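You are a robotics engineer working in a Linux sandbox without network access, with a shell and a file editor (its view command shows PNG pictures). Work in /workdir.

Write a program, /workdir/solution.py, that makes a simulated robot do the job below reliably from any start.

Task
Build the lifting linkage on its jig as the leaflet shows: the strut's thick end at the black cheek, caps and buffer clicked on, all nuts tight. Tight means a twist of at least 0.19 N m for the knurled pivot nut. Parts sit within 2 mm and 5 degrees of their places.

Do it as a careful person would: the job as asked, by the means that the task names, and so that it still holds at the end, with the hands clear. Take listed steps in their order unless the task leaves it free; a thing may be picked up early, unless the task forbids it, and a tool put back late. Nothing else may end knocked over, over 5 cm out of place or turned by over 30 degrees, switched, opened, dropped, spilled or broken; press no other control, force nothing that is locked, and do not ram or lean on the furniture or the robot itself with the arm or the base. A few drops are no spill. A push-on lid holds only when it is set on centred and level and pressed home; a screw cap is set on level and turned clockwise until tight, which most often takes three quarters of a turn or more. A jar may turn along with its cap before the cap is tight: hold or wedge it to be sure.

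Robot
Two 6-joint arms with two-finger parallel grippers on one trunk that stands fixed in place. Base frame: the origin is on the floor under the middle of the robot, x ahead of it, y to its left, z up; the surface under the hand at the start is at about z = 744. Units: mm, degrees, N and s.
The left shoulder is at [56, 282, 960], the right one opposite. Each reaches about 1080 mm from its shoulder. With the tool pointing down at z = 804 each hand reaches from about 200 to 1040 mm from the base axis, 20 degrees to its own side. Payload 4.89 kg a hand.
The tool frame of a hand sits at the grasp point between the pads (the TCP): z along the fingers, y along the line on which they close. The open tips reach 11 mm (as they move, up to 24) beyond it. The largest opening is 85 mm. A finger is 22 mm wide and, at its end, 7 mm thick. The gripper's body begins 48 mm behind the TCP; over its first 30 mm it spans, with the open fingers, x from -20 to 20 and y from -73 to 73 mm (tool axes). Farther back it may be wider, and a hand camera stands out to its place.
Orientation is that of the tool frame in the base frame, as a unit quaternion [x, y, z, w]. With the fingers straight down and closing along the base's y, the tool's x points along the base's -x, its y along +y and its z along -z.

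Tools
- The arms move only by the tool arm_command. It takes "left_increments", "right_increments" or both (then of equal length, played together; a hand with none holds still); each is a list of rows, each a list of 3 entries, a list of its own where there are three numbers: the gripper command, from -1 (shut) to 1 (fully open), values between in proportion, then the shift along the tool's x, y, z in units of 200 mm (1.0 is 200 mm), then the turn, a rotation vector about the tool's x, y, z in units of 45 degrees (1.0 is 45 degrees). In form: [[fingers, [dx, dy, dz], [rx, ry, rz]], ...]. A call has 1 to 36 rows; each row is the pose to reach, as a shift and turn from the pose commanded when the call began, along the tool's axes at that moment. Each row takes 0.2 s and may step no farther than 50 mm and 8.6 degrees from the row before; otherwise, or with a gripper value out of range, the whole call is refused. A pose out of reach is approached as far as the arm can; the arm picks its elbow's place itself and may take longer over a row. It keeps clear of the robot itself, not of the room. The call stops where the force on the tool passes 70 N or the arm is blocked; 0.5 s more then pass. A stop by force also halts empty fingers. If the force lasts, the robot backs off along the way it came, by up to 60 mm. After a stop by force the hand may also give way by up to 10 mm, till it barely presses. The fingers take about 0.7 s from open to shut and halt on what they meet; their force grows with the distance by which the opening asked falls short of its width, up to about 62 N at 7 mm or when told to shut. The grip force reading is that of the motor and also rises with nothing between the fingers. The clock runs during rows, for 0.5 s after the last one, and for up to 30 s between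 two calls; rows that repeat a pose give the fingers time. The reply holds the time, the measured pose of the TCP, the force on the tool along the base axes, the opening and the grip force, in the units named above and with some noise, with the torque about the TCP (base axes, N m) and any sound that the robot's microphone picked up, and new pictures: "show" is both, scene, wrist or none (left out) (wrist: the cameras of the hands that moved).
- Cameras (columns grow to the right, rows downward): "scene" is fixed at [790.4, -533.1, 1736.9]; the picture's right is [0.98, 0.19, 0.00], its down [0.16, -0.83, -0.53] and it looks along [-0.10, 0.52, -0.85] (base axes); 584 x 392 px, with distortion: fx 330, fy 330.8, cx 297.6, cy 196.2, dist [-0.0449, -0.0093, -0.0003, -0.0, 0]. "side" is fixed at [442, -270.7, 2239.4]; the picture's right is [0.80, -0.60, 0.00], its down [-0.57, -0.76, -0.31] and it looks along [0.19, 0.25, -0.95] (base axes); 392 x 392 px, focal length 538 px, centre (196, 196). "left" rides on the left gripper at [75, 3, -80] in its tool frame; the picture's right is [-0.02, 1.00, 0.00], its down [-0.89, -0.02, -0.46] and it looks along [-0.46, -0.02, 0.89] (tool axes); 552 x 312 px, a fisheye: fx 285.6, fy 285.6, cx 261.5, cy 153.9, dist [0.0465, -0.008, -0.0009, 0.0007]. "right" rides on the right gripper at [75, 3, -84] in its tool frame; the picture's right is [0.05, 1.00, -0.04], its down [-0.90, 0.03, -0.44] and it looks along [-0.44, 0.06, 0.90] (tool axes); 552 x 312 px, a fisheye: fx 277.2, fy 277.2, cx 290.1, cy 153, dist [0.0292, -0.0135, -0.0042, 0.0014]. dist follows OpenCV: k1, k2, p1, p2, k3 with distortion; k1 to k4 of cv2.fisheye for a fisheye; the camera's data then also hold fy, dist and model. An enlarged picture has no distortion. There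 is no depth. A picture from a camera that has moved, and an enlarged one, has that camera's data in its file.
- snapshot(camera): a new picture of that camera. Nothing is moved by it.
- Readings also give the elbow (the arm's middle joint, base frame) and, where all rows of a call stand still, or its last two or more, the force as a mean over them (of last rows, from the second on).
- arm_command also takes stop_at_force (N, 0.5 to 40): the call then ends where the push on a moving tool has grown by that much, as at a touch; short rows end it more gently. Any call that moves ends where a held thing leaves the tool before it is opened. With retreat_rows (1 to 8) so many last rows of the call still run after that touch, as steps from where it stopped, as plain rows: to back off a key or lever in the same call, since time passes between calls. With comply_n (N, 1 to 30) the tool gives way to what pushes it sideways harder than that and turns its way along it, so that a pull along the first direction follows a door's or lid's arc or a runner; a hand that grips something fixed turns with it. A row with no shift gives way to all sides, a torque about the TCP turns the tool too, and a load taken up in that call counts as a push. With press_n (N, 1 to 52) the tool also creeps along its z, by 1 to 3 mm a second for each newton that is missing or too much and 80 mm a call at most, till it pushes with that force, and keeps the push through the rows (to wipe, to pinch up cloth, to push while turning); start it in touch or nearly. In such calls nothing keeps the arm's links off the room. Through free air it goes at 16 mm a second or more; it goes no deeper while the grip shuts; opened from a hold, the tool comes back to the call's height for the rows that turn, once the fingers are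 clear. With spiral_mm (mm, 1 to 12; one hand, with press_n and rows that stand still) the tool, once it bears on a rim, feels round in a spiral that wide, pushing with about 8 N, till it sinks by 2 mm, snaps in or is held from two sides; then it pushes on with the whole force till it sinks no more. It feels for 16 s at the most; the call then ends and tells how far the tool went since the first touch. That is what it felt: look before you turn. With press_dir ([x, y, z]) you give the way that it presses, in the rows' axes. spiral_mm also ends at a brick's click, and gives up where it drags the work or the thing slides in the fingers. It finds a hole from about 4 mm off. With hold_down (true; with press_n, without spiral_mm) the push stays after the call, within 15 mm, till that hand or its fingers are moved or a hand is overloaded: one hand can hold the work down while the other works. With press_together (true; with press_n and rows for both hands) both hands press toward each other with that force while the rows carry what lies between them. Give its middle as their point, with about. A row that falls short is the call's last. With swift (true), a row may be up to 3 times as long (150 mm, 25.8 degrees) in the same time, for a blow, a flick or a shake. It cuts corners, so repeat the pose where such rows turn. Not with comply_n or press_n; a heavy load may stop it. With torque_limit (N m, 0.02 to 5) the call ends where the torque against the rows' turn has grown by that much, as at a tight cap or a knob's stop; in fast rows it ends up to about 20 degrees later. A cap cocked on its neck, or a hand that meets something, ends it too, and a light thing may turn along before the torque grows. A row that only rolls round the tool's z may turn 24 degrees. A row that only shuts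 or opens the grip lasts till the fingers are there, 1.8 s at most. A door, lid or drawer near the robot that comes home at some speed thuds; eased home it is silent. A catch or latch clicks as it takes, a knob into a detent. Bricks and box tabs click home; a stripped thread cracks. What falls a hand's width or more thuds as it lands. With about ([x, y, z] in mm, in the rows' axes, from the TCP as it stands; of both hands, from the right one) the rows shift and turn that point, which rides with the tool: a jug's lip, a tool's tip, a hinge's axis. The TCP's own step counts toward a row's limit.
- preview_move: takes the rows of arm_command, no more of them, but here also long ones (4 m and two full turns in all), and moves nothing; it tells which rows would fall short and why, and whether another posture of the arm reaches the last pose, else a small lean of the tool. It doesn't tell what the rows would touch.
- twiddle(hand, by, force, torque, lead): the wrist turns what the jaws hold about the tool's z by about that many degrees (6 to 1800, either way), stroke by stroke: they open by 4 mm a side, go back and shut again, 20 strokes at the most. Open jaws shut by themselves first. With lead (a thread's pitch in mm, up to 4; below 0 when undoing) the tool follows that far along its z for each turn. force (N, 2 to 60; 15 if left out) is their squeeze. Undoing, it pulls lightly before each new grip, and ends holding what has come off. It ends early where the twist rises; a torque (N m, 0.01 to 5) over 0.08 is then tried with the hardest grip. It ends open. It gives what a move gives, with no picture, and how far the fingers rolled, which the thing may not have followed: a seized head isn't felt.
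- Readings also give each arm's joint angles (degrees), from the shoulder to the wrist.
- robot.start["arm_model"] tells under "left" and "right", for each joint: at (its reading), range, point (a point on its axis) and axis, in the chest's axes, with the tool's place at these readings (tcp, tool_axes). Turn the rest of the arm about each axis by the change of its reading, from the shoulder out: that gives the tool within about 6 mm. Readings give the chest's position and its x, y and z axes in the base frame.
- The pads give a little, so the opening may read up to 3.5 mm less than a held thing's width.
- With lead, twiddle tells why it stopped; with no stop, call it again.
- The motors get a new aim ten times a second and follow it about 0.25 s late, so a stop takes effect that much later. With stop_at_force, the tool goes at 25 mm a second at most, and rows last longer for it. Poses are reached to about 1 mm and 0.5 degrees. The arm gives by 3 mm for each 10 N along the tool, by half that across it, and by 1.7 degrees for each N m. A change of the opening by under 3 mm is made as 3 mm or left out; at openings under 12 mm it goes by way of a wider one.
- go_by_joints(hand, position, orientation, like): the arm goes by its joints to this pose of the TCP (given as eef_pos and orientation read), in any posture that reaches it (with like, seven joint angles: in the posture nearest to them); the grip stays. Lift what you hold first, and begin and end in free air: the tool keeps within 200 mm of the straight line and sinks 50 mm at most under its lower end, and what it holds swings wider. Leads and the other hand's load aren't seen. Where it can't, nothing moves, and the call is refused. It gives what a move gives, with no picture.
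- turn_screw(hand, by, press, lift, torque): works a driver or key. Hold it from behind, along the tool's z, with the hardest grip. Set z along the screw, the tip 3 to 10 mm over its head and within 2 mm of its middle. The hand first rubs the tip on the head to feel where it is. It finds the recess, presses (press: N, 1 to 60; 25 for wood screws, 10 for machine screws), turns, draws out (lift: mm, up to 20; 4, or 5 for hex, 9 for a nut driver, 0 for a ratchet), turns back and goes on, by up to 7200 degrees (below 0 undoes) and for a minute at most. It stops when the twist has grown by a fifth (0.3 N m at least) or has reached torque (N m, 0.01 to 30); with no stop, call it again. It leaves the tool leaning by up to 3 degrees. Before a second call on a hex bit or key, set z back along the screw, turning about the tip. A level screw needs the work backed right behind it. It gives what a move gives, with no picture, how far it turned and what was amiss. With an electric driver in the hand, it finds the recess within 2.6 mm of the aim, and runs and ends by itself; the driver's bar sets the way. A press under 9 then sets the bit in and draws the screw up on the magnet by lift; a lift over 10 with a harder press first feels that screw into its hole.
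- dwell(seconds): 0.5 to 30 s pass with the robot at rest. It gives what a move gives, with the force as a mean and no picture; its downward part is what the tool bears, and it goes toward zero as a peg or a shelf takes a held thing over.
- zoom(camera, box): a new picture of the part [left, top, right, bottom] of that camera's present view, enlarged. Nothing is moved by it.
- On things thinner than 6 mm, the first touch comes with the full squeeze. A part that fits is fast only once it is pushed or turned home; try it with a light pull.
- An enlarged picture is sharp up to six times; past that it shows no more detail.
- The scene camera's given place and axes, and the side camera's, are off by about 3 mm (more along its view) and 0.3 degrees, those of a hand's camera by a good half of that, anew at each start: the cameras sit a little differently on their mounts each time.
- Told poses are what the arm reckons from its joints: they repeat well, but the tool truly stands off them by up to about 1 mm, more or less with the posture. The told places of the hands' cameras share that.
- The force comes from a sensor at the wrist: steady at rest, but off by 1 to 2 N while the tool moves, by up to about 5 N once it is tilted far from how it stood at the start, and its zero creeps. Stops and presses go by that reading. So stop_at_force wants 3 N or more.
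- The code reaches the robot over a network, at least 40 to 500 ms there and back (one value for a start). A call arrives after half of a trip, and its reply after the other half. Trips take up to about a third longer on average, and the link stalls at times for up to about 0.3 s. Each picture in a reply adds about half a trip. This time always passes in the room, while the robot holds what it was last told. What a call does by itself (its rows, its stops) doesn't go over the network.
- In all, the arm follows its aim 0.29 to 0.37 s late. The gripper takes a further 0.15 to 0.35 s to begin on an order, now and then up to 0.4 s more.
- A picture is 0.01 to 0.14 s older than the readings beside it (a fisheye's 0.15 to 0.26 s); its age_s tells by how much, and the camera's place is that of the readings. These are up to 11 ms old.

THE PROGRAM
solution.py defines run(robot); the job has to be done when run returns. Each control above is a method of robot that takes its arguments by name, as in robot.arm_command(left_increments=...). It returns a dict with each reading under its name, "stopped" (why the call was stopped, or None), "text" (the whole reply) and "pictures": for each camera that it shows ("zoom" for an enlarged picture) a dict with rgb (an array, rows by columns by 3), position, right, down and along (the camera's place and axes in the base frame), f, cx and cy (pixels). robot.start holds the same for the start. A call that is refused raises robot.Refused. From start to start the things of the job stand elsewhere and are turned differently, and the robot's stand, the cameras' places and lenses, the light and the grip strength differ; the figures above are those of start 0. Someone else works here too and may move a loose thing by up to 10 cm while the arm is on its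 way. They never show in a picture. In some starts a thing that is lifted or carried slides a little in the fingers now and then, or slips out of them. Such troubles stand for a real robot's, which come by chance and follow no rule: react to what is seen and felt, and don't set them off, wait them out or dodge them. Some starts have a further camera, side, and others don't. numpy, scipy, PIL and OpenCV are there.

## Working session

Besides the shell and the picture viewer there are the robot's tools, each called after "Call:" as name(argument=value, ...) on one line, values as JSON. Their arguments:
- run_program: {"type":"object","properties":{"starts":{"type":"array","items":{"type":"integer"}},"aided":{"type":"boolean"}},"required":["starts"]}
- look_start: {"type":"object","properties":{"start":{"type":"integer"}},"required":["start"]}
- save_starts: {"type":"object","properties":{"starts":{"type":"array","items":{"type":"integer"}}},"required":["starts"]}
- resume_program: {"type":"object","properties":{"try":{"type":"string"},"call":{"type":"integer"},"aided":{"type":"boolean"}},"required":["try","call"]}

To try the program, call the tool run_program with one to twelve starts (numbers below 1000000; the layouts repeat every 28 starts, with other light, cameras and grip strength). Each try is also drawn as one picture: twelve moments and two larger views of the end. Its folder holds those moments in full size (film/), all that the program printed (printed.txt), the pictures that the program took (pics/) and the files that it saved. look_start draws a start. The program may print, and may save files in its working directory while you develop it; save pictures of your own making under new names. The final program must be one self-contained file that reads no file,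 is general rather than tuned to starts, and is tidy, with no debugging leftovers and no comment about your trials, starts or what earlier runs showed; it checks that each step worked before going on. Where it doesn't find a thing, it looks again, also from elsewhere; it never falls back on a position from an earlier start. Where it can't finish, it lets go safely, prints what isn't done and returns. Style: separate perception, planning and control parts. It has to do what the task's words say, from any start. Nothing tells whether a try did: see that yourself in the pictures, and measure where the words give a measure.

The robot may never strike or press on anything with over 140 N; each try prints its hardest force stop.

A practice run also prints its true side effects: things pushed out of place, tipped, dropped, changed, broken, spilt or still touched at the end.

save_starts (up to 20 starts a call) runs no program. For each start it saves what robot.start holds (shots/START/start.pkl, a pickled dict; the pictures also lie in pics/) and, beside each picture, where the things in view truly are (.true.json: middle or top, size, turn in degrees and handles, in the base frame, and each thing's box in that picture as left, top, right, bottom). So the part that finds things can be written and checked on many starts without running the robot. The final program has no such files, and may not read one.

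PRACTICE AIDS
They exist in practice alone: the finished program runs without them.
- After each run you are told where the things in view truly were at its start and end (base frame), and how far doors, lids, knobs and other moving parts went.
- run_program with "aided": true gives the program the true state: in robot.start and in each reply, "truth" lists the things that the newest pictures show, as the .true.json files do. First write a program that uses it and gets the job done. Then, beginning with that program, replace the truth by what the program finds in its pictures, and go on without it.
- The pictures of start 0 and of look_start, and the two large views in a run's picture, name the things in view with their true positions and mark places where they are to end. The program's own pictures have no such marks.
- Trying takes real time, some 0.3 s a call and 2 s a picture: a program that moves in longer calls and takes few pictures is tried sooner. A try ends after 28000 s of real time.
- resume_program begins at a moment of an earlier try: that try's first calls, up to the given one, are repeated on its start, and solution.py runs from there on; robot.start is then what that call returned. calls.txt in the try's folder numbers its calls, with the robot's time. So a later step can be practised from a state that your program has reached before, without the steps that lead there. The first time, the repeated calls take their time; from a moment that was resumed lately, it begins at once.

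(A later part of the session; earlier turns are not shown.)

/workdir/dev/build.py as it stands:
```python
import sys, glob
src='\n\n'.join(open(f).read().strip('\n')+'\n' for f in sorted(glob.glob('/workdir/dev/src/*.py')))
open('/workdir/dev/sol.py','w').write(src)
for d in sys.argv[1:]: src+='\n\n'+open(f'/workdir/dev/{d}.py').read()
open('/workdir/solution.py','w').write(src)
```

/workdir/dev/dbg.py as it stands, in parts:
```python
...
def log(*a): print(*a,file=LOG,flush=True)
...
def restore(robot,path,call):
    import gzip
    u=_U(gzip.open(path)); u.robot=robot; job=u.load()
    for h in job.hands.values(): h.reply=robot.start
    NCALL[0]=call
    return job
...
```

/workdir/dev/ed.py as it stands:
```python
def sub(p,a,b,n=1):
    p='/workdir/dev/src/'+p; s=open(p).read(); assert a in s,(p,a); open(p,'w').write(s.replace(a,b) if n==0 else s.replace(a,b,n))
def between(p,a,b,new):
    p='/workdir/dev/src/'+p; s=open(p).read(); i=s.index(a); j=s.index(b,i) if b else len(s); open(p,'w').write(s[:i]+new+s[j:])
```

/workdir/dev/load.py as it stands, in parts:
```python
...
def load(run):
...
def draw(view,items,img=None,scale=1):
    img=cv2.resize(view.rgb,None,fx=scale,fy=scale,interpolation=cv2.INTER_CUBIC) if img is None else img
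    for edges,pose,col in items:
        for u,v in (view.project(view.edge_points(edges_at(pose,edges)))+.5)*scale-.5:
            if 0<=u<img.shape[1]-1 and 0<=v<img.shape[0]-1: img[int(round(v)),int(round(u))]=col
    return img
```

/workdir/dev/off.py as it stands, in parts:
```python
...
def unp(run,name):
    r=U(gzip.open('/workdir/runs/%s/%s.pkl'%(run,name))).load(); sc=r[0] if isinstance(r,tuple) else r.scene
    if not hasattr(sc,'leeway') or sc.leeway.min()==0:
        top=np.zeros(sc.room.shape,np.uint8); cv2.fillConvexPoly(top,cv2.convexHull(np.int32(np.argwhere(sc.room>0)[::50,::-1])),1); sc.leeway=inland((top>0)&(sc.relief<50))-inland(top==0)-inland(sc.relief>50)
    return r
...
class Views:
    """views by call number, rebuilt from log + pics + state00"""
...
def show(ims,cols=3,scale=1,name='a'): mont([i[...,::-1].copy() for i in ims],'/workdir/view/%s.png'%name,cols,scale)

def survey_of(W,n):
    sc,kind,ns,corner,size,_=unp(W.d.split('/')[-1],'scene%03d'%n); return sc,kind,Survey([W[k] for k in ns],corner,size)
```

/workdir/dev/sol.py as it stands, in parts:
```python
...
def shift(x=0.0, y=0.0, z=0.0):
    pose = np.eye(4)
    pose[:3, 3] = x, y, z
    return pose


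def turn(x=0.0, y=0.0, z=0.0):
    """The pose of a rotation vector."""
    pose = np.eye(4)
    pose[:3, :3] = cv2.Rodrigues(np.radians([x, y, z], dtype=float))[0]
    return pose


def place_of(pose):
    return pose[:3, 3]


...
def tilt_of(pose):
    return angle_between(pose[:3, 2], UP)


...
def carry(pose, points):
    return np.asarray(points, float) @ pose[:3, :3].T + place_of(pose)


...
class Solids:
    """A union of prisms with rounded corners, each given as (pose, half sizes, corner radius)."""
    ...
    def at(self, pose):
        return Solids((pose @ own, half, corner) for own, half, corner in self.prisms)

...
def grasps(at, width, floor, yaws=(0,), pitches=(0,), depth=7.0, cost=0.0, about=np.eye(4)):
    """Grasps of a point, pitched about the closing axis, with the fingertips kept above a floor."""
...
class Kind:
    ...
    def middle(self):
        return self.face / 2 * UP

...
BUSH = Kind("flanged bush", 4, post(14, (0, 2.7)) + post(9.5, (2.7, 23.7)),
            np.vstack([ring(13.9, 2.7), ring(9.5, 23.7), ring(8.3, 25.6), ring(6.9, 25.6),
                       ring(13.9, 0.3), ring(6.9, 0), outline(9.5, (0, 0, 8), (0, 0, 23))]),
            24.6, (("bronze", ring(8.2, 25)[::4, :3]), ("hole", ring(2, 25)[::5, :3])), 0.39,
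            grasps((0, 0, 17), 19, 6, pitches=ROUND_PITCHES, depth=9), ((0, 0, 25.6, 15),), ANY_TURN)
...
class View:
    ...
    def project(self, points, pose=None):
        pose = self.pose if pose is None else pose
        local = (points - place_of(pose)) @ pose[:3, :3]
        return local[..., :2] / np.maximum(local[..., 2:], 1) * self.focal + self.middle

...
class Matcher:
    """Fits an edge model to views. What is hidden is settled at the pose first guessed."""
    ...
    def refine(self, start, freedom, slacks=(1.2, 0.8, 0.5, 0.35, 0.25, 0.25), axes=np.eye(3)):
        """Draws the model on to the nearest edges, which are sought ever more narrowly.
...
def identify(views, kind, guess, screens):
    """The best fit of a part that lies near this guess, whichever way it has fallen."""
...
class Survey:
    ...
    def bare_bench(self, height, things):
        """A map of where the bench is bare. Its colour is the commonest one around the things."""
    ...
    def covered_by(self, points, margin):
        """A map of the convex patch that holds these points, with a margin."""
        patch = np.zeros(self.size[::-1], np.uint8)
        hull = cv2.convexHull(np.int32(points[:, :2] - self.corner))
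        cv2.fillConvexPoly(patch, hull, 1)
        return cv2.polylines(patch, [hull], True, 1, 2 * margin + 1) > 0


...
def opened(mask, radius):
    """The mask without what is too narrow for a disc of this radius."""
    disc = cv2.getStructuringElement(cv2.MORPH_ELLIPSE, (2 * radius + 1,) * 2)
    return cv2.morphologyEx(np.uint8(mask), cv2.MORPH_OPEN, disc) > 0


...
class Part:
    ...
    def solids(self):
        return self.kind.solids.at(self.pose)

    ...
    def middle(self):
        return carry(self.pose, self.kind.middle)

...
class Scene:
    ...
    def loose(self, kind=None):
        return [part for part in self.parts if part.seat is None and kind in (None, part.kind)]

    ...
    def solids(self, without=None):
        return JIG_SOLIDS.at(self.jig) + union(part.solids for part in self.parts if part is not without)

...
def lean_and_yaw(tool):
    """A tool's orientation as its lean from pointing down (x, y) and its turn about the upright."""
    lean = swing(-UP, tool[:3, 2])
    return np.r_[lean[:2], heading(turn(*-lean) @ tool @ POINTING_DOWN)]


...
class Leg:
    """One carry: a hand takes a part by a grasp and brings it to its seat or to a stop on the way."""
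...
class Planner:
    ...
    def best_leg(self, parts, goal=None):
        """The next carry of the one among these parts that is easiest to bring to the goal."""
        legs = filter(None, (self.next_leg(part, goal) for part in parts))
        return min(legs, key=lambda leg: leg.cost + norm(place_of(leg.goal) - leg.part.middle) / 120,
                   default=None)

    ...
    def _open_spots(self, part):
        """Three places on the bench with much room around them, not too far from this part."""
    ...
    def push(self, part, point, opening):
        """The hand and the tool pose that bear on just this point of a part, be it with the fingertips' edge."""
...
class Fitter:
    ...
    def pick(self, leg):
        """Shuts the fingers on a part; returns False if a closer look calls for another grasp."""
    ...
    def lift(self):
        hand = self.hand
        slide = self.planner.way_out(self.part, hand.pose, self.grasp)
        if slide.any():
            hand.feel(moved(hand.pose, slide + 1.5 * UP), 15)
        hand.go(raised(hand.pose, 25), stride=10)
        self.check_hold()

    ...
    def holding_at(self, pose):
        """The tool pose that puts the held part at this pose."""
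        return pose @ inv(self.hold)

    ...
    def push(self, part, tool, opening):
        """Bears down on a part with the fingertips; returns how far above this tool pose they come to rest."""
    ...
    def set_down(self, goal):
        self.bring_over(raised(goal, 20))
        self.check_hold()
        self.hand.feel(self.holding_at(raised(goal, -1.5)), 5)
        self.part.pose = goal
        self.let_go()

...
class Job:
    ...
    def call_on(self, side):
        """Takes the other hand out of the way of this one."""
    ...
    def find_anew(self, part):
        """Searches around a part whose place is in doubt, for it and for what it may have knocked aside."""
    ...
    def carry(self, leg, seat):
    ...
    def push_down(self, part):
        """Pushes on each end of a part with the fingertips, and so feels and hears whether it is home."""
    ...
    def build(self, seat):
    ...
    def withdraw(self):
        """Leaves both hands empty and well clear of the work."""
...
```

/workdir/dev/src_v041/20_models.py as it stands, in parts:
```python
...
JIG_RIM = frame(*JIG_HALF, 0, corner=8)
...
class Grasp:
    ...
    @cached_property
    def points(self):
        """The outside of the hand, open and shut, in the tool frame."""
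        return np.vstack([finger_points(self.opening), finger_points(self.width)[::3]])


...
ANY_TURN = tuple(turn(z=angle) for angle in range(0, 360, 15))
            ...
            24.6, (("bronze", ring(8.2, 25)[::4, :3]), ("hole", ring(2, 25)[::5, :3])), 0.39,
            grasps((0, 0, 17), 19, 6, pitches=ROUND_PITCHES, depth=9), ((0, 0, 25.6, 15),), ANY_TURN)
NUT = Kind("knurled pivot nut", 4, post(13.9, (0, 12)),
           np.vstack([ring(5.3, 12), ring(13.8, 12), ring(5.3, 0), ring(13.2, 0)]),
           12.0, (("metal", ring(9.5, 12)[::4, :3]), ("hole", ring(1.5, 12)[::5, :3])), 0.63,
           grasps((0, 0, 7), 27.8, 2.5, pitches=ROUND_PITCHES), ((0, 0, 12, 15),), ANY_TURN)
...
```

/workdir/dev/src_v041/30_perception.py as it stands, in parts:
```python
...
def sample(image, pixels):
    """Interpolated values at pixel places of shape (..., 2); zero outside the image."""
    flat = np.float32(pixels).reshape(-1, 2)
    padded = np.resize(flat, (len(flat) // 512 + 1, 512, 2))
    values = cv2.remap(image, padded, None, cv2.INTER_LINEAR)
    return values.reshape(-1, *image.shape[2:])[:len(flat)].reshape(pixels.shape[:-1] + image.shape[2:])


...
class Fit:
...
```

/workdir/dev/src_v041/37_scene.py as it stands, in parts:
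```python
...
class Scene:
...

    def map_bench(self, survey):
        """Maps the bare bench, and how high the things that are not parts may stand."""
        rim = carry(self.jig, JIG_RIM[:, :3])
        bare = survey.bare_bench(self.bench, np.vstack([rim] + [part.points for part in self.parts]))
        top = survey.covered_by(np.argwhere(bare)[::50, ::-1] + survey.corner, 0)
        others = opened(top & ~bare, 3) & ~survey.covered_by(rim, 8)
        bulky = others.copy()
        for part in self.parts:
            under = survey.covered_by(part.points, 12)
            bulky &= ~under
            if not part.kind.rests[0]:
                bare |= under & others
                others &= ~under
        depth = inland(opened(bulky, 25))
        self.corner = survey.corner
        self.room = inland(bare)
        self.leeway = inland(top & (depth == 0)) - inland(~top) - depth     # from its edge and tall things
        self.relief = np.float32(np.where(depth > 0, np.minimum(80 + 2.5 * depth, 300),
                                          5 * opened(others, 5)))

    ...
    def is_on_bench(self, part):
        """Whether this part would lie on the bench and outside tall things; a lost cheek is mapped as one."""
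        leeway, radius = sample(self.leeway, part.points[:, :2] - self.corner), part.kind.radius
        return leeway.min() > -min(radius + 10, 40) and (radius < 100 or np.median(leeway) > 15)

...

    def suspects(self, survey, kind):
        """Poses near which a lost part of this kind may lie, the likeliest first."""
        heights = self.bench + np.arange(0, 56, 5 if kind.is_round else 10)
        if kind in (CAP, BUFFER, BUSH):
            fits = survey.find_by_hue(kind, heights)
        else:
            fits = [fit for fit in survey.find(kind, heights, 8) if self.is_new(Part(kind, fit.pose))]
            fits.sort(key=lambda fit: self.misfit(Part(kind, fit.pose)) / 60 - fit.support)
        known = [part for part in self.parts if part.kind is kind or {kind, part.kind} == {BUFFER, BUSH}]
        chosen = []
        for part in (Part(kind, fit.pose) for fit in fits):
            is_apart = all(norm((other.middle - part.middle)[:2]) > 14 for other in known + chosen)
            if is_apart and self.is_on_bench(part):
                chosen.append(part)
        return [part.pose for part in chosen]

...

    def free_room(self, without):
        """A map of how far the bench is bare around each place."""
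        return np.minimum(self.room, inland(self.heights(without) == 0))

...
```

```bash
cd /workdir && F='s/ stops so far.*at [0-9]* N//'; sed -n '/^SEAT 7/,/^SEAT 8/p' runs/042_start68/log.txt | grep -v "^  #" | cut -c1-170 | head -50; echo ......; sed -n '/^SEAT 9/,/^SEAT 10/p' runs/042_start70/log.txt | grep -v "^  #\|^   F" | cut -c1-170 | head -40;  echo ......; sed -n '/^SEAT 17/,$p' runs/042_start73/log.txt | grep -v "^  #\|^   F" | cut -c1-170 | head -20
```

```text
SEAT 7 flanged bush on the front column pin call 612 cpu 245 {'snapshot': 1, 'arm_command': 733, 'zoom': 218} t= 1200.2
TROUBLE Trouble ('there is no way to its seat',)
 LEG right flanged bush last cost 6.7 w 19 [ 511. -225.  739.] [ 0. -0. -0.] -> [700.4  57.4 756.6] [ -0.  -0. -25.]
   F256 locate sup 0.90 n 188 [-0.51 -0.77  0.36] [-0. -0.  0.]
   F257 locate sup 0.91 n 176 [-0.1  -0.01  0.24] [-0. -0.  0.]
   F258 locate sup 0.87 n 373 [-0.   -0.06 -0.18] [-0. -0.  0.]
   F259 locate sup 0.91 n 186 [-0.27 -0.09  0.3 ] [ 0. -0.  0.]
   F260 check_hold sup 0.84 n 150 [0.37 0.39 0.  ] [ 0.09 -0.32  0.  ]
   F261 check_hold sup 0.85 n 150 [-0.82  0.46  1.09] [-0.04 -2.36  0.  ]
   F262 check_hold sup 0.81 n 162 [-0.04  0.01  0.  ] [-0.04 -0.21  0.  ]
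   F263 check_hold sup 0.81 n 162 [-1.35  0.11  1.29] [-0.17 -1.95  0.  ]
INJECT drop at [699.   58.5 853. ]
TROUBLE Trouble ('the right arm was stopped (dropped on purpose)',)
   SUSPECTS 631 [[698.0, 58.0, 744.0], [847.0, -221.0, 789.0]]
   F264 identify [633, 635, 637]
   INSPECT flanged bush [700.  58. 756.] sup 0.80 n 484 tilt 0 z 17.5 True True True
   pushed [-1.6] False
SEAT 8 flanged bush on the rear head pin call 643 cpu 253 {'snapshot': 1, 'arm_command': 778, 'zoom': 226} t= 1271.1
......
SEAT 9 flanged bush on the front head pin call 571 cpu 142 {'snapshot': 2, 'arm_command': 726, 'zoom': 187} t= 1064.3
TROUBLE Trouble ('there is no way to its seat',)
 LEG left flanged bush stop cost 157.8 w 26 [614. 172. 749.] [ -8.   8. -45.] -> [620.  587.2 748.3] [-0. -0. -0.]
   SUSPECTS 591 [[454.0, 878.0, 734.0], [476.0, 878.0, 739.0], [500.0, 878.0, 744.0], [600.0, 878.0, 764.0]]
   INSPECT flanged bush [458. 890. 749.] sup 0.16 n 563 tilt 58 z 3.0 True True True
   INSPECT flanged bush [468. 885. 738.] sup 0.16 n 563 tilt 60 z -8.0 True False True
   INSPECT flanged bush [501. 885. 742.] sup 0.18 n 540 tilt 81 z -5.8 True False True
   INSPECT flanged bush [593. 887. 761.] sup 0.18 n 549 tilt 62 z 14.8 True False True
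   SUSPECTS 640 [[622.0, 600.0, 734.0], [566.0, 819.0, 789.0], [1139.0, -167.0, 789.0], [1139.0, -484.0, 779.0]]
   INSPECT flanged bush [621. 588. 749.] sup 0.73 n 536 tilt 103 z -0.1 True True True
 LEG left flanged bush stop cost 50.6 w 19 [621. 588. 749.] [-36.   0. -91.] -> [571.  640.  739.2] [ 0. 46. -0.]
   SUSPECTS 667 [[440.0, 862.0, 734.0], [472.0, 868.0, 734.0], [522.0, 877.0, 734.0], [556.0, 883.0, 734.0]]
   INSPECT flanged bush [431. 872. 730.] sup 0.16 n 564 tilt 61 z -16.1 True False True
   INSPECT flanged bush [464. 878. 730.] sup 0.18 n 564 tilt 62 z -16.8 True False True
   INSPECT flanged bush [526. 890. 730.] sup 0.16 n 564 tilt 62 z -16.2 True False True
   INSPECT flanged bush [550. 891. 736.] sup 0.15 n 547 tilt 88 z -11.8 True False True
TROUBLE Trouble ('no more overviews: is found',)
TROUBLE Trouble ('no more overviews: is found',)
TROUBLE Trouble ('no more overviews: is found',)
TROUBLE Trouble ('no more overviews: is found',)
TROUBLE Trouble ('no more overviews: is found',)
TROUBLE Trouble ('no more overviews: is found',)
TROUBLE Trouble ('no more overviews: is found',)
TROUBLE Trouble ('no more overviews: is found',)
TROUBLE Trouble ('no more overviews: is found',)
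TROUBLE Trouble ('no more overviews: is found',)
TROUBLE Trouble ('no more overviews: is found',)
TROUBLE Trouble ('no more overviews: is found',)
GIVEUP flanged bush on the front head pin
END real 1349 cpu 188 mem 513
......
SEAT 17 knurled pivot nut on the front head pin call 868 cpu 227 {'snapshot': 1, 'arm_command': 1258, 'zoom': 278} t= 1687.3
TROUBLE Trouble ('there is no way to its seat',)
   SUSPECTS 894 [[808.0, -314.0, 747.0]]
   INSPECT knurled pivot nut [ 808. -310.  744.] sup 0.34 n 202 tilt 164 z -6.0 False False True
TROUBLE Trouble ('no knurled pivot nut is found within reach',)
TROUBLE Trouble ('no more overviews: is found',)
TROUBLE Trouble ('no more overviews: is found',)
TROUBLE Trouble ('no more overviews: is found',)
TROUBLE Trouble ('no more overviews: is found',)
TROUBLE Trouble ('no more overviews: is found',)
TROUBLE Trouble ('no more overviews: is found',)
TROUBLE Trouble ('no more overviews: is found',)
TROUBLE Trouble ('no more overviews: is found',)
TROUBLE Trouble ('no more overviews: is found',)
TROUBLE Trouble ('no more overviews: is found',)
TROUBLE Trouble ('no more overviews: is found',)
TROUBLE Trouble ('no more overviews: is found',)
TROUBLE Trouble ('no more overviews: is found',)
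GIVEUP knurled pivot nut on the front head pin
END real 1872 cpu 241 mem 512
```

```bash
cd /workdir && sed -n '/^SEAT 7/,/^SEAT 8/p' runs/042_start68/log.txt | sed -n '/INSPECT/,$p' | cut -c1-230; grep -n "thud" runs/042_start68/log.txt | cut -c1-40 | head -20; grep -n "^SEAT" runs/042_start68/log.txt | cut -c1-30 | tr '\n' ' '
```

```text
   INSPECT flanged bush [700.  58. 756.] sup 0.80 n 484 tilt 0 z 17.5 True True True
  #638 arm r rows 19  t 1257.2 r5 p [418.4, -559.5, 1089.5] F [0.6, 0.0, 0.3] M [0.0, 0.06, 0.01] o 85.3 0.1 
  #639 arm l rows 19  t 1262.1 r3 p [700.2, 58.3, 865.7] F [-1.0, -0.2, 0.2] M [0.03, -0.12, 0.01] o 14.4 0.0 
  #640 arm l rows 16 {'stop_at_force': 6.0} t 1266.0 r2 p [700.7, 57.3, 806.4] F [-0.6, 0.1, -0.4] M [-0.02, -0.08, 0.02] o 14.4 0.0 
  #641 arm l rows 6 {'press_n': 15.0, 'press_dir': [-0.0, 0.0, 1.0]} t 1267.9 r3 p [701.4, 56.8, 804.9] F [-4.7, 1.9, 14.1] M [0.02, 0.02, 0.01] o 15.5 3.2 
  #642 arm l rows 4 {'press_n': 2.0, 'press_dir': [-0.0, -0.0, 1.0]} t 1269.4 r3 p [701.5, 56.8, 804.9] F [-1.2, 0.6, 2.5] M [-0.05, -0.07, 0.02] o 15.5 3.4 
  #643 arm l rows 5  t 1271.1 r2 p [701.0, 57.0, 849.0] F [-0.5, 0.0, -1.0] M [0.0, -0.07, -0.01] o 15.5 3.0 
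   pushed [-1.6] False
SEAT 8 flanged bush on the rear head pin call 643 cpu 253 {'snapshot': 1, 'arm_command': 778, 'zoom': 226} t= 1271.1
799:  #669 arm r rows 16  t 1326.7 r7 p 
35:SEAT 0 pinned column cheek  97:SEAT 1 pinned head cheek in 130:SEAT 2 gas strut on the st 273:SEAT 3 eye cap on the colu 340:SEAT 4 eye cap on the head 544:SEAT 5 buffer on its peg c 669:SEAT 6 flanged bush on the 730:SEAT 7 flanged bush on the 768:SEAT 8 flanged bush on the 805:SEAT 9 flanged bush on the 865:SEAT 10 linkage bar on the 914:SEAT 11 linkage bar on the 989:SEAT 12 outer column cheek 1031:SEAT 13 outer head cheek  1092:SEAT 14 knurled pivot nut 1151:SEAT 15 knurled pivot nut 1208:SEAT 16 knurled pivot nut 1265:SEAT 17 knurled pivot nut 
```

View /workdir/runs/042_start68/film.png

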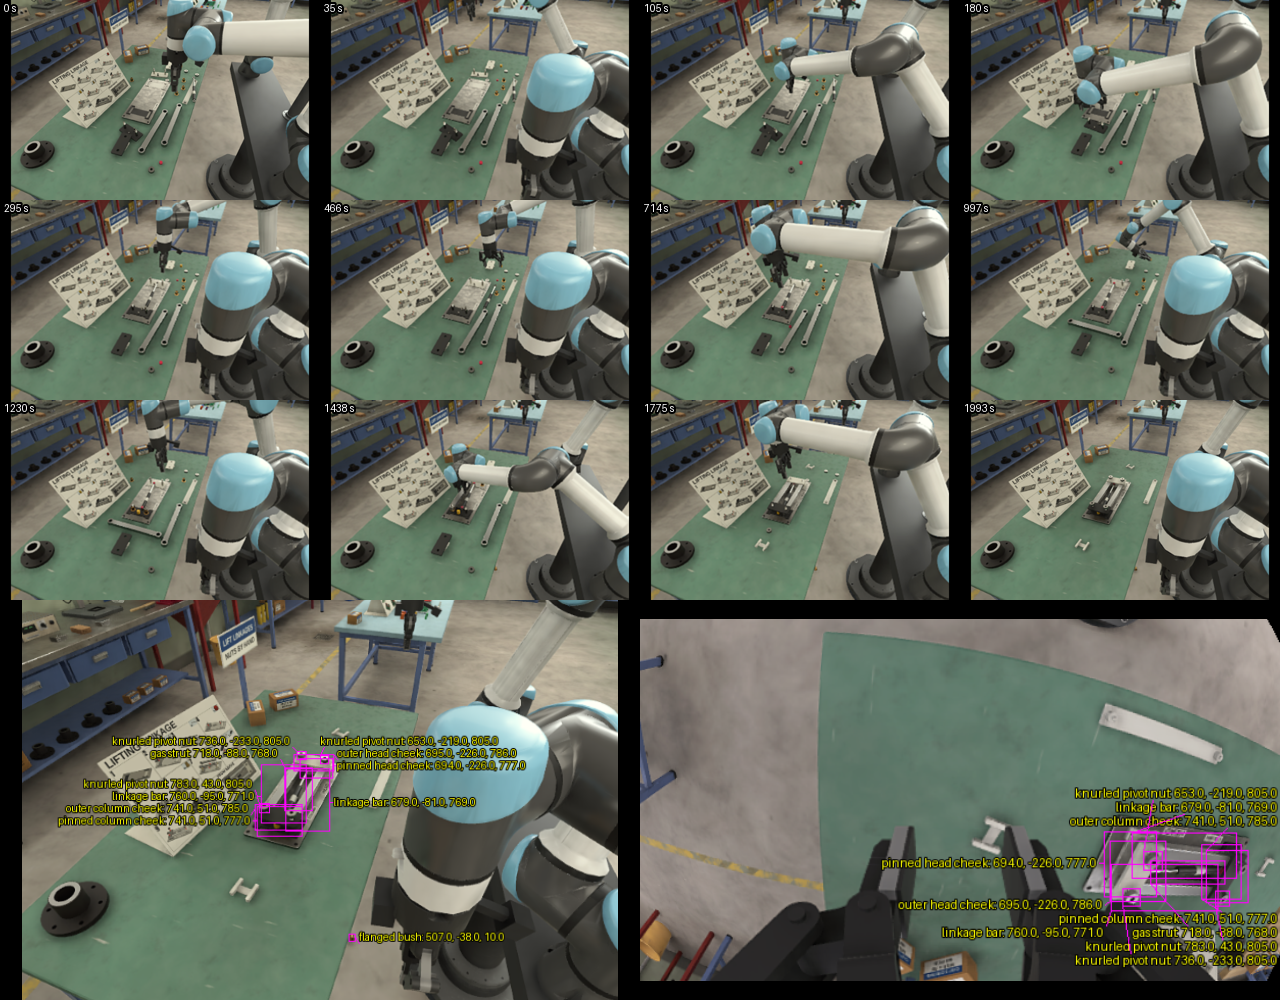

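```bash
cd /workdir && sed -n 1,60p dev/src/30_perception.py; sed -n '/^SEAT 14/,$p' runs/042_start73/log.txt | grep "SEAT\|SUSP\|INSP\|INJ" | cut -c1-150
```

```text
# ======================================================================================
# Perception
# ======================================================================================

def sample(image, pixels):
    """Interpolated values at pixel places of shape (..., 2); zero outside the image."""
    flat = np.float32(pixels).reshape(-1, 2)
    padded = np.resize(flat, (len(flat) // 512 + 1, 512, 2))
    values = cv2.remap(image, padded, None, cv2.INTER_LINEAR)
    return values.reshape(-1, *image.shape[2:])[:len(flat)].reshape(pixels.shape[:-1] + image.shape[2:])


def gradients(image):
    smooth = cv2.GaussianBlur(np.float32(image), (0, 0), 0.9)
    return cv2.Sobel(smooth, -1, 1, 0) / 8, cv2.Sobel(smooth, -1, 0, 1) / 8


def doubled(normals):
    """Unit vectors at twice the angle, so that opposite directions count alike."""
    x, y = normals[..., 0], normals[..., 1]
    return np.stack([x * x - y * y, 2 * x * y], -1)


def thin_edges(gx, gy, faint):
    """The ridges of a colour gradient as doubled directions, of a length from 0 (faint) to 1."""
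    tensor = np.dstack([(gx * gx - gy * gy).mean(2), (2 * gx * gy).mean(2)])
    size, angle = cv2.cartToPolar(tensor[..., 0], tensor[..., 1])
    across = np.dstack([np.cos(angle / 2), np.sin(angle / 2)])
    here = np.float32(np.dstack(np.indices(size.shape)[::-1]))
    beside = [cv2.remap(size, here + s * across, None, cv2.INTER_LINEAR) for s in (-1, 1)]
    return np.float32(tensor * ((size >= np.maximum(*beside)) / (size + faint ** 2))[..., None])


def widened(edges, width):
    wide = cv2.GaussianBlur(edges, (0, 0), width) * np.float32(np.sqrt(2 * np.pi) * width)
    return wide / np.maximum(norm(wide, axis=2, keepdims=True), 1)


class View:
    """An enlarged picture from a hand's camera, with what is known of that hand."""

    def __init__(self, picture, camera, opening):
        self.camera = camera
        self.rgb = picture["rgb"]
        self.focal = picture["f"]
        self.middle = np.array([picture["cx"], picture["cy"]]) - 0.5
        self.tool = camera.told_pose(picture) @ inv(camera.told_mount)
        self.fingers = finger_solids(opening).at(self.tool)

    @property
    def pose(self):
        return self.tool @ self.camera.mount

    @cached_property
    def gradients(self):
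        return gradients(self.rgb)

    @cached_property
    def faint(self):
        """The gradient below which an edge is lost in the grain."""
SEAT 14 knurled pivot nut on the rear column pin call 710 cpu 182 {'snapshot': 1, 'arm_command': 1042, 'zoom': 231} t= 1371.7
INJECT drop at [615.3   0.9 803.4]
   SUSPECTS 728 [[617.0, -19.0, 745.0], [676.0, 79.0, 748.0], [815.0, 70.0, 755.0], [628.0, -272.0, 779.0]]
   INSPECT knurled pivot nut [616. -19. 745.] sup 0.59 n 231 tilt 1 z -0.7 True True True
SEAT 15 knurled pivot nut on the front column pin call 751 cpu 191 {'snapshot': 1, 'arm_command': 1096, 'zoom': 243} t= 1449.6
SEAT 16 knurled pivot nut on the rear head pin call 772 cpu 193 {'snapshot': 1, 'arm_command': 1152, 'zoom': 247} t= 1488.7
INJECT drop at [ 761.2 -330.4  829.8]
   SUSPECTS 790 [[662.0, -308.0, 748.0], [808.0, -314.0, 748.0], [501.0, -510.0, 766.0], [960.0, -122.0, 796.0]]
   INSPECT knurled pivot nut [ 664. -305.  742.] sup 0.61 n 41 tilt 3 z -4.6 False False True
   INSPECT knurled pivot nut [ 809. -312.  741.] sup 0.49 n 66 tilt 174 z -6.6 False False True
   INSPECT knurled pivot nut [ 495. -516.  762.] sup 0.20 n 297 tilt 173 z 14.0 False True True
   INSPECT knurled pivot nut [ 954. -124.  800.] sup 0.59 n 303 tilt 124 z 42.7 True False True
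   SUSPECTS 840 [[498.0, -510.0, 776.0], [962.0, -116.0, 800.0]]
   INSPECT knurled pivot nut [ 494. -513.  768.] sup 0.20 n 231 tilt 14 z 18.4 True False True
   INSPECT knurled pivot nut [ 958. -117.  791.] sup 0.72 n 300 tilt 56 z 33.6 True False True
SEAT 17 knurled pivot nut on the front head pin call 868 cpu 227 {'snapshot': 1, 'arm_command': 1258, 'zoom': 278} t= 1687.3
   SUSPECTS 894 [[808.0, -314.0, 747.0]]
   INSPECT knurled pivot nut [ 808. -310.  744.] sup 0.34 n 202 tilt 164 z -6.0 False False True
```

```bash
cd /workdir/dev && python3 - <<'EOF'
from ed import *
sub('20_models.py',"((0, 0, 25.6, 15),), ANY_TURN)","((0, 0, 3, 22),), ANY_TURN)")
sub('37_scene.py','''        leeway, radius = sample(self.leeway, part.points[:, :2] - self.corner), part.kind.radius
''','''        leeway, radius = sample(self.leeway, part.points[:, :2] - self.corner, -100), part.kind.radius
''')
sub('30_perception.py','''def sample(image, pixels):
    """Interpolated values at pixel places of shape (..., 2); zero outside the image."""''','''def sample(image, pixels, outside=0):
    """Interpolated values at pixel places of shape (..., 2)."""''')
sub('30_perception.py',"cv2.remap(image, padded, None, cv2.INTER_LINEAR)","cv2.remap(image, padded, None, cv2.INTER_LINEAR, borderValue=outside)")
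sub('37_scene.py','''    def suspects(self, survey, kind):''','''    def strays(self, survey):
        """The places of small things that the survey shows where the bench should be bare."""
        bare = survey.bare_bench(self.bench, self.outline)
        stats, middles = cv2.connectedComponentsWithStats(np.uint8(opened(~bare, 5)))[2:]
        places = middles[stats[:, cv2.CC_STAT_AREA] < 1500] + survey.corner
        return places[sample(self.free_room(), places - self.corner) > 5]

    def suspects(self, survey, kind):''')
sub('37_scene.py','''            fits.sort(key=lambda fit: self.misfit''','''            if kind is NUT:     # which shows no ring when it stands on its edge
                fits += [Fit(shift(*place, self.bench + 3), 0.6) for place in self.strays(survey)]
            fits.sort(key=lambda fit: self.misfit''')
sub('37_scene.py','''        bare = survey.bare_bench(self.bench, np.vstack([rim] + [part.points for part in self.parts]))
''','''        bare = survey.bare_bench(self.bench, self.outline)
''')
sub('37_scene.py','''    def map_bench(self, survey):''','''    @property
    def outline(self):
        """Points on the jig and on all parts."""
        return np.vstack([carry(self.jig, JIG_RIM[:, :3])] + [part.points for part in self.parts])

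    def map_bench(self, survey):''')
sub('37_scene.py','''        rim = carry(self.jig, JIG_RIM[:, :3])
''','')
sub('37_scene.py','''~survey.covered_by(rim, 8)''','''~survey.covered_by(carry(self.jig, JIG_RIM[:, :3]), 8)''')
sub('37_scene.py','''def free_room(self, without):''','''def free_room(self, without=None):''')
sub('37_scene.py','self.outline','self.points',0)
sub('37_scene.py','def outline(self)','def points(self)')
EOF
python3 build.py dbg; cat > t16.py <<'EOF'
from off import *
import sys
for run in sys.argv[1:]:
  W=Views(run)
  for f in sorted(glob.glob(W.d+'/scene*.pkl')):
    n=int(f.split('scene')[1][:-4])
    if unp(run,'scene%03d'%n)[1] is not NUT: continue
    sc,kind,S=survey_of(W,n)
    print(run,n,len(S.views),'strays',sc.strays(S).round().tolist(),'sus',[place_of(p).round().tolist() for p in sc.suspects(S,NUT)[:3]])
EOF
python3 t16.py 042_start73 042_start67 042_start71 > /tmp/a0 2>&1 & python3 t16.py 042_start68 042_start69 042_start72 > /tmp/a1 2>&1; wait; cat /tmp/a0 /tmp/a1
```

```text
042_start73 728 3 strays [[618.0, -19.0]] sus [[617.0, -19.0, 745.0], [676.0, 79.0, 748.0], [815.0, 70.0, 755.0]]
042_start73 790 3 strays [] sus [[662.0, -308.0, 748.0], [808.0, -314.0, 748.0], [501.0, -510.0, 766.0]]
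042_start73 840 12 strays [] sus [[498.0, -510.0, 776.0], [962.0, -116.0, 800.0]]
042_start73 894 12 strays [] sus [[808.0, -314.0, 747.0]]
042_start67 830 3 strays [[717.0, 329.0]] sus [[712.0, 332.0, 743.0], [684.0, 274.0, 745.0], [827.0, 306.0, 745.0]]
042_start67 870 3 strays [] sus [[672.0, 206.0, 743.0], [684.0, 273.0, 745.0], [826.0, 304.0, 746.0]]
042_start67 913 3 strays [[900.0, -120.0]] sus [[899.0, -121.0, 742.0], [768.0, -105.0, 745.0], [911.0, -73.0, 746.0]]
042_start67 954 3 strays [[707.0, 309.0], [750.0, 390.0], [788.0, 397.0], [822.0, 402.0], [761.0, 448.0], [829.0, 456.0], [812.0, 496.0]] sus [[614.0, 571.0, 743.0], [761.0, 448.0, 746.0], [683.0, 277.0, 746.0]]
042_start67 978 3 strays [] sus [[603.0, 518.0, 743.0], [683.0, 276.0, 745.0], [752.0, 193.0, 754.0]]
042_start71 826 3 strays [[846.0, -549.0], [645.0, -273.0]] sus [[642.0, -274.0, 743.0], [846.0, -549.0, 746.0], [684.0, -413.0, 745.0]]
042_start71 884 3 strays [[780.0, -794.0], [884.0, -785.0], [709.0, -755.0], [595.0, -748.0], [669.0, -733.0], [690.0, -721.0], [714.0, -697.0], [674.0, -524.0], [632.0, -482.0], [929.0, -318.0], [950.0, -314.0]] sus [[677.0, -525.0, 742.0], [950.0, -314.0, 746.0], [780.0, -794.0, 746.0]]
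042_start68 1004 3 strays [[578.0, -387.0]] sus [[577.0, -388.0, 738.0], [612.0, -267.0, 741.0], [756.0, -292.0, 741.0]]
042_start68 921 3 strays [[767.0, 187.0]] sus [[765.0, 187.0, 738.0], [921.0, -60.0, 759.0], [822.0, 91.0, 740.0]]
042_start68 964 3 strays [[557.0, -348.0]] sus [[556.0, -349.0, 738.0], [612.0, -267.0, 740.0], [755.0, -291.0, 742.0]]
042_start69 862 3 strays [[631.0, -110.0]] sus [[629.0, -110.0, 737.0], [630.0, -373.0, 747.0], [716.0, -1.0, 741.0]]
042_start69 903 3 strays [[767.0, 153.0], [948.0, 401.0], [792.0, 407.0]] sus [[764.0, 152.0, 737.0], [948.0, 401.0, 740.0], [792.0, 407.0, 740.0]]
042_start69 948 3 strays [[507.0, -466.0], [582.0, -373.0], [607.0, -319.0]] sus [[748.0, -408.0, 748.0], [507.0, -466.0, 740.0], [582.0, -373.0, 740.0]]
042_start69 989 3 strays [[952.0, -132.0], [570.0, -1.0], [601.0, 34.0], [710.0, 117.0], [610.0, 121.0], [633.0, 343.0], [886.0, 356.0], [648.0, 354.0], [729.0, 363.0]] sus [[707.0, 116.0, 736.0], [952.0, -132.0, 740.0], [570.0, -1.0, 740.0]]
042_start72 604 3 strays [[788.0, 275.0], [991.0, 524.0]] sus [[786.0, 274.0, 733.0], [991.0, 524.0, 736.0], [768.0, 168.0, 735.0]]
042_start72 646 3 strays [[611.0, 65.0], [715.0, 337.0], [646.0, 504.0], [901.0, 584.0], [730.0, 586.0]] sus [[712.0, 336.0, 733.0], [902.0, 113.0, 779.0], [917.0, 107.0, 764.0]]
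042_start72 688 3 strays [] sus [[898.0, -181.0, 784.0], [1018.0, -32.0, 757.0], [788.0, -220.0, 736.0]]
042_start72 730 3 strays [[1032.0, -502.0], [1091.0, -506.0], [1085.0, -468.0], [943.0, -473.0], [1091.0, -431.0], [1071.0, -353.0], [1090.0, -343.0], [1012.0, -313.0], [953.0, -233.0], [964.0, -221.0]] sus [[815.0, -311.0, 733.0], [953.0, -233.0, 736.0], [1032.0, -502.0, 736.0]]
```

```bash
cd /workdir/dev && python3 - <<'EOF'
from ed import *
between('37_scene.py','    def strays(self, survey):','    def suspects(','''    def strays(self, survey):
        """The places of small things where the bench should be bare, from the survey's middle outward."""
        covered = ~survey.bare_bench(self.bench, self.points)
        cells = np.dstack(np.indices(covered.shape)[::-1])
        covered &= sample(self.free_room(), cells + survey.corner - self.corner) > 3
        stats, middles = cv2.connectedComponentsWithStats(np.uint8(opened(covered, 4)))[2:]
        middles = middles[stats[:, cv2.CC_STAT_AREA] < 1500]
        return survey.corner + middles[norm(2 * middles - survey.size, axis=1).argsort()]

''')
sub('37_scene.py','for place in self.strays(survey)]','for place in self.strays(survey)[:1]]')
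EOF
python3 build.py dbg; sed -i 's/sc.strays(S).round()/sc.strays(S)[:2].round()/' t16.py
python3 t16.py 042_start73 042_start67  > /tmp/a0 2>&1 & python3 t16.py 042_start69 042_start72 > /tmp/a1 2>&1; wait; cat /tmp/a0 /tmp/a1
```

```text
042_start73 728 3 strays [[618.0, -19.0], [846.0, 36.0]] sus [[617.0, -19.0, 745.0], [676.0, 79.0, 748.0], [815.0, 70.0, 755.0]]
042_start73 790 3 strays [[754.0, -333.0], [936.0, -83.0]] sus [[754.0, -333.0, 749.0], [662.0, -308.0, 748.0], [808.0, -314.0, 748.0]]
042_start73 840 12 strays [[752.0, -334.0]] sus [[752.0, -334.0, 749.0], [498.0, -510.0, 776.0], [962.0, -116.0, 800.0]]
042_start73 894 12 strays [[1126.0, -217.0], [1118.0, 268.0]] sus [[808.0, -314.0, 747.0]]
042_start67 830 3 strays [[717.0, 329.0], [866.0, 278.0]] sus [[712.0, 332.0, 743.0], [684.0, 274.0, 745.0], [827.0, 306.0, 745.0]]
042_start67 870 3 strays [[672.0, 210.0], [866.0, 278.0]] sus [[672.0, 206.0, 743.0], [684.0, 273.0, 745.0], [826.0, 304.0, 746.0]]
042_start67 913 3 strays [[900.0, -120.0]] sus [[899.0, -121.0, 742.0], [768.0, -105.0, 745.0], [911.0, -73.0, 746.0]]
042_start67 954 3 strays [[766.0, 443.0], [750.0, 391.0]] sus [[614.0, 571.0, 743.0], [766.0, 443.0, 746.0], [683.0, 277.0, 746.0]]
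042_start67 978 3 strays [] sus [[603.0, 518.0, 743.0], [683.0, 276.0, 745.0], [752.0, 193.0, 754.0]]
042_start69 862 3 strays [[631.0, -110.0], [874.0, -87.0]] sus [[629.0, -110.0, 737.0], [630.0, -373.0, 747.0], [716.0, -1.0, 741.0]]
042_start69 903 3 strays [[767.0, 153.0], [793.0, 407.0]] sus [[764.0, 152.0, 737.0], [718.0, 0.0, 739.0], [860.0, -31.0, 740.0]]
042_start69 948 3 strays [[607.0, -319.0], [582.0, -373.0]] sus [[748.0, -408.0, 748.0], [607.0, -319.0, 740.0], [777.0, -411.0, 740.0]]
042_start69 989 3 strays [[710.0, 117.0], [627.0, 95.0]] sus [[707.0, 116.0, 736.0], [717.0, -0.0, 740.0], [833.0, -82.0, 783.0]]
042_start72 604 3 strays [[788.0, 275.0], [966.0, 193.0]] sus [[786.0, 274.0, 733.0], [768.0, 168.0, 735.0], [914.0, 175.0, 736.0]]
042_start72 646 3 strays [[715.0, 337.0], [646.0, 504.0]] sus [[712.0, 336.0, 733.0], [902.0, 113.0, 779.0], [917.0, 107.0, 764.0]]
042_start72 688 3 strays [[945.0, 95.0]] sus [[898.0, -181.0, 784.0], [945.0, 95.0, 736.0], [1018.0, -32.0, 757.0]]
042_start72 730 3 strays [[986.0, -291.0], [984.0, -389.0]] sus [[815.0, -311.0, 733.0], [986.0, -291.0, 736.0], [787.0, -221.0, 735.0]]
```

```bash
cd /workdir/dev && cat > t17.py <<'EOF'
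from off import *
for run in ['036_start%d'%k for k in (34,47,56,57,58,59,61)]+['041_start%d'%k for k in (60,62,63,64,65,66)]:
    j=unp(run,'state10'); out=[]
    for p in j.scene.parts:
        if p.kind is BUSH:
            r=j.planner.push(p,carry(p.pose,(0,0,3)),22); out.append(r and (r[0][0],round(180-tilt_of(r[1]))))
    print(run,out)
EOF
python3 t17.py
cat > drv.py <<'EOF'
def go(robot):
    job=restore(robot,'/workdir/runs/036_start56/state00.pkl',56)
    sc=job.scene; L=job.todo
    job.build(L[1]); job.build(L[8]); job.push_down([p for p in sc.parts if p.seat is L[8]][0])
    for k,spot in enumerate(((560,-430),(620,600))):
      try:
        part=min(sc.loose(NUT),key=lambda p:norm(p.middle[:2]-spot)); side='left' if spot[1]>0 else 'right'
        job.call_on(side); f=job.fitters[side]; h=f.hand
        g=NUT.grasps[0]; part.pose=shift(*place_of(part.pose))
        f.pick(Leg(part,side,g,np.eye(4),part.pose,False,0)); f.lift()
        goal=shift(*job.planner._open_spots(part)[0]+(0,0,14))@turn(y=90)@shift(z=-6)
        log('goal tool',lean_and_yaw(f.holding_at(goal)))
        f.set_down(goal); log('TIPPED',k)
        job.find_anew(part)
        for _ in range(4):
            part=sc.loose(NUT)[-1]; log('  tilt',tilt_of(part.pose))
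            if not part.is_toppled: break
            leg=job.planner.best_leg([part])
            if leg is None: break
            try: job.carry(leg,L[14])
            except Trouble: pass
      except Trouble: job.withdraw()
    job.withdraw()
EOF
python3 build.py dbg drv
```

```text
036_start34 [('r', 0), ('r', 0), ('l', 0), ('r', 16)]
036_start47 [('r', 0), ('l', 0), ('l', 0), ('r', 0)]
036_start56 [('l', 0), ('r', 0), ('l', 8), ('l', 0)]
036_start57 [('l', 0), ('r', 0), ('l', 0), ('r', 0)]
036_start58 [('l', 0), ('r', 0), ('l', 0), ('r', 0)]
036_start59 [('r', 0), ('l', 0), ('l', 8), ('r', 0)]
036_start61 [('r', 0), ('l', 0), ('l', 0), ('r', 0)]
041_start60 [('l', 0), ('l', 0), ('r', 0), ('r', 0)]
041_start62 [('l', 0), ('r', 0), ('r', 0), ('r', 16)]
041_start63 [('l', 8), ('r', 0), ('l', 0), ('r', 0)]
041_start64 [('r', 0), ('r', 0), ('r', 0), ('r', 0)]
041_start65 [('r', 0), ('l', 0), ('l', 0), ('r', 0)]
041_start66 [('l', 0), ('l', 0), ('l', 0), ('l', 0)]
```

Call:
resume_program(try="036_start56", call=56)

```text
start 56: the program ran to its end; ended at 474 s after 123 calls; force stops 0; side effects: none; picture: runs/043_start56/film.png
truly, at the start (base frame, mm): pinned column cheek middle [965.0, -79.0, 773.0], turned -68.0 degrees; outer column cheek middle [770.0, 573.0, 761.0], turned -110.0 degrees; flanged bush middle [800.0, -298.0, 757.0], turned -162.0 degrees; flanged bush middle [509.0, 207.0, 757.0], turned 39.0 degrees; pinned head cheek middle [765.0, 397.0, 773.0], turned -106.0 degrees; outer head cheek middle [867.0, -256.0, 761.0], turned -124.0 degrees; flanged bush middle [812.0, -110.0, 757.0], turned 148.0 degrees; flanged bush middle [638.0, -281.0, 757.0], turned 179.0 degrees; gas strut middle [633.0, -73.0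, 764.0], turned -75.0 degrees; linkage bar middle [548.0, 291.0, 755.0], turned -70.0 degrees; linkage bar middle [647.0, 260.0, 755.0], turned -73.0 degrees; eye cap middle [541.0, 578.0, 749.0], turned 20.0 degrees; knurled pivot nut middle [690.0, 500.0, 750.0], turned 56.0 degrees; knurled pivot nut middle [684.0, -72.0, 750.0], turned 57.0 degrees; eye cap middle [830.0, -170.0, 749.0], turned -177.0 degrees; knurled pivot nut middle [700.0, -332.0, 750.0], turned 117.0 degrees
truly, at the end (base frame, mm): pinned column cheek middle [965.0, -79.0, 773.0], turned -68.0 degrees; outer column cheek middle [770.0, 573.0, 761.0], turned -110.0 degrees; flanged bush middle [800.0, -298.0, 757.0], turned -162.0 degrees; flanged bush middle [509.0, 207.0, 757.0], turned 39.0 degrees; pinned head cheek middle [829.0, 4.0, 783.0], turned -79.0 degrees; outer head cheek middle [867.0, -256.0, 761.0], turned -124.0 degrees; flanged bush middle [870.0, 12.0, 775.0], turned 158.0 degrees; flanged bush middle [638.0, -281.0, 757.0], turned 179.0 degrees; gas strut middle [633.0, -73.0, 764.0], turned -75.0 degrees; linkage bar middle [548.0, 291.0, 755.0], turned -70.0 degrees; linkage bar middle [647.0, 260.0, 755.0], turned -73.0 degrees; eye cap middle [541.0, 578.0, 749.0], turned 20.0 degrees; knurled pivot nut middle [641.0, 500.0, 759.0], turned 90.0 degrees; knurled pivot nut middle [684.0, -72.0, 750.0], turned 57.0 degrees; eye cap middle [830.0, -170.0, 749.0], turned -177.0 degrees; knurled pivot nut middle [720.0, -376.0, 759.0], turned 90.0 degrees
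```

```bash
cd /workdir && grep -B6 "pushed" runs/043_start56/log.txt | cut -c1-200;  sed -n '/pushed/,$p' runs/043_start56/log.txt | grep -v "^  #\|gap\|^   F" | cut -c1-170 | head -50
```

```text
  #95 arm r rows 21  t 235.8 r4 p [421.9, -560.6, 1092.1] F [0.7, -0.5, 0.0] M [0.07, 0.11, 0.0] o 25.6 0.0 
  #96 arm l rows 22  t 242.1 r3 p [876.0, 13.1, 847.1] F [0.1, -0.4, -0.2] M [0.06, 0.0, -0.02] o 21.6 0.0 
  #97 arm l rows 15 {'stop_at_force': 6.0} t 246.8 r2 p [876.7, 10.5, 790.7] F [0.2, -0.1, 0.8] M [0.02, 0.06, -0.01] o 21.6 0.1 stopped in row 15 (left hand): the force on the tool changed by as much
  #98 arm l rows 6 {'press_n': 15.0, 'press_dir': [0.14, 0.0, 0.99]} t 249.1 r2 p [877.0, 10.3, 790.3] F [-2.6, 1.3, 15.1] M [0.1, 0.31, -0.01] o 22.0 0.8 
  #99 arm l rows 4 {'press_n': 2.0, 'press_dir': [0.14, -0.0, 0.99]} t 251.2 r2 p [877.0, 10.4, 790.6] F [0.2, 0.1, 2.7] M [0.04, 0.09, 0.0] o 21.6 0.1 
  #100 arm l rows 5  t 253.5 r2 p [876.8, 10.5, 834.6] F [0.1, -0.1, -1.2] M [-0.01, -0.04, -0.02] o 21.6 0.0 
   pushed [0.09] False
   pushed [0.09] False
 LEG right knurled pivot nut stop cost 0.0 w 28 [ 700. -333.  744.] [  0. -40.   0.] -> [ 700.  -332.9  744.3] [  0. -40.   0.]
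goal tool [-0.04 49.73  0.12]
TIPPED 0
   SUSPECTS 121 [[724.0, -376.0, 747.0], [673.0, -101.0, 789.0]]
   INSPECT knurled pivot nut [ 722. -382.  757.] sup 0.37 n 272 tilt 66 z 0.0 True True True
   INSPECT knurled pivot nut [678. -99. 808.] sup 0.16 n 260 tilt 89 z 50.2 True False True
  tilt 2.026124049257501e-09
 LEG left knurled pivot nut stop cost 0.0 w 28 [690. 501. 744.] [  0. -40.   0.] -> [690.  500.6 744.3] [  0. -40.   0.]
goal tool [ 0.31 49.54  0.16]
TIPPED 1
   SUSPECTS 154 [[645.0, 502.0, 747.0], [690.0, 320.0, 746.0], [826.0, 349.0, 754.0], [498.0, 428.0, 762.0]]
   INSPECT knurled pivot nut [641. 504. 761.] sup 0.41 n 275 tilt 66 z 3.9 True False True
   INSPECT knurled pivot nut [693. 316. 739.] sup 0.58 n 50 tilt 6 z -6.5 False False True
   INSPECT knurled pivot nut [830. 343. 748.] sup 0.41 n 222 tilt 90 z -9.9 False False True
   INSPECT knurled pivot nut [502. 425. 754.] sup 0.70 n 43 tilt 4 z 8.8 False True True
  tilt 2.026124049257501e-09
END real 240 cpu 30 mem 226
```

```bash
cd /workdir/dev && cat > t18.py <<'EOF'
from off import *
V,cams=load('043_start56'); V={v.n:v for v in V if v}
F=[f for f in pickle.load(open('/workdir/runs/043_start56/fits.pkl','rb')) if f['who']=='identify']
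ims=[]
for f,c in ((F[0],(720,-376,758.5)),(F[2],(641,500,758.5))):
    vs=[V[n] for n in f['all']]
    true=shift(*c)@turn(y=90)@shift(z=-6)
    r=Matcher(vs,NUT.edges,true,NUT.solids.at(true)).refine(true,(4,4,4,5,5,0),(1.5,1.2,.7,.5,.35,.25,.25),true[:3,:3]); print(r.support,r.seen,carry(r.pose,(0,0,6)),tilt_of(r.pose))
    r2=identify(vs,NUT,f['guess'],Solids()); print(' id',r2.support,r2.seen,carry(r2.pose,(0,0,6)),tilt_of(r2.pose))
    for v in vs:
        im=draw(v,[(NUT.edges,r.pose,(255,0,0))],scale=2); u,w=np.int32(2*v.project(np.array([c],float))[0]); ims.append(cv2.resize(im[max(w-110,0):w+110,max(u-110,0):u+110],(440,440),interpolation=cv2.INTER_NEAREST))
show(ims,3)
EOF
python3 t18.py
```

```text
0.41311203689012044 264 [ 720.17 -376.93  757.86] 90.14154289549157
 id 0.3734257542815937 272 [ 721.81 -376.96  759.43] 66.04676135478105
0.5500830384786417 267 [640.33 500.32 757.94] 91.22965954466315
 id 0.41392560688621416 275 [641.39 498.72 763.38] 65.83421758134513
```

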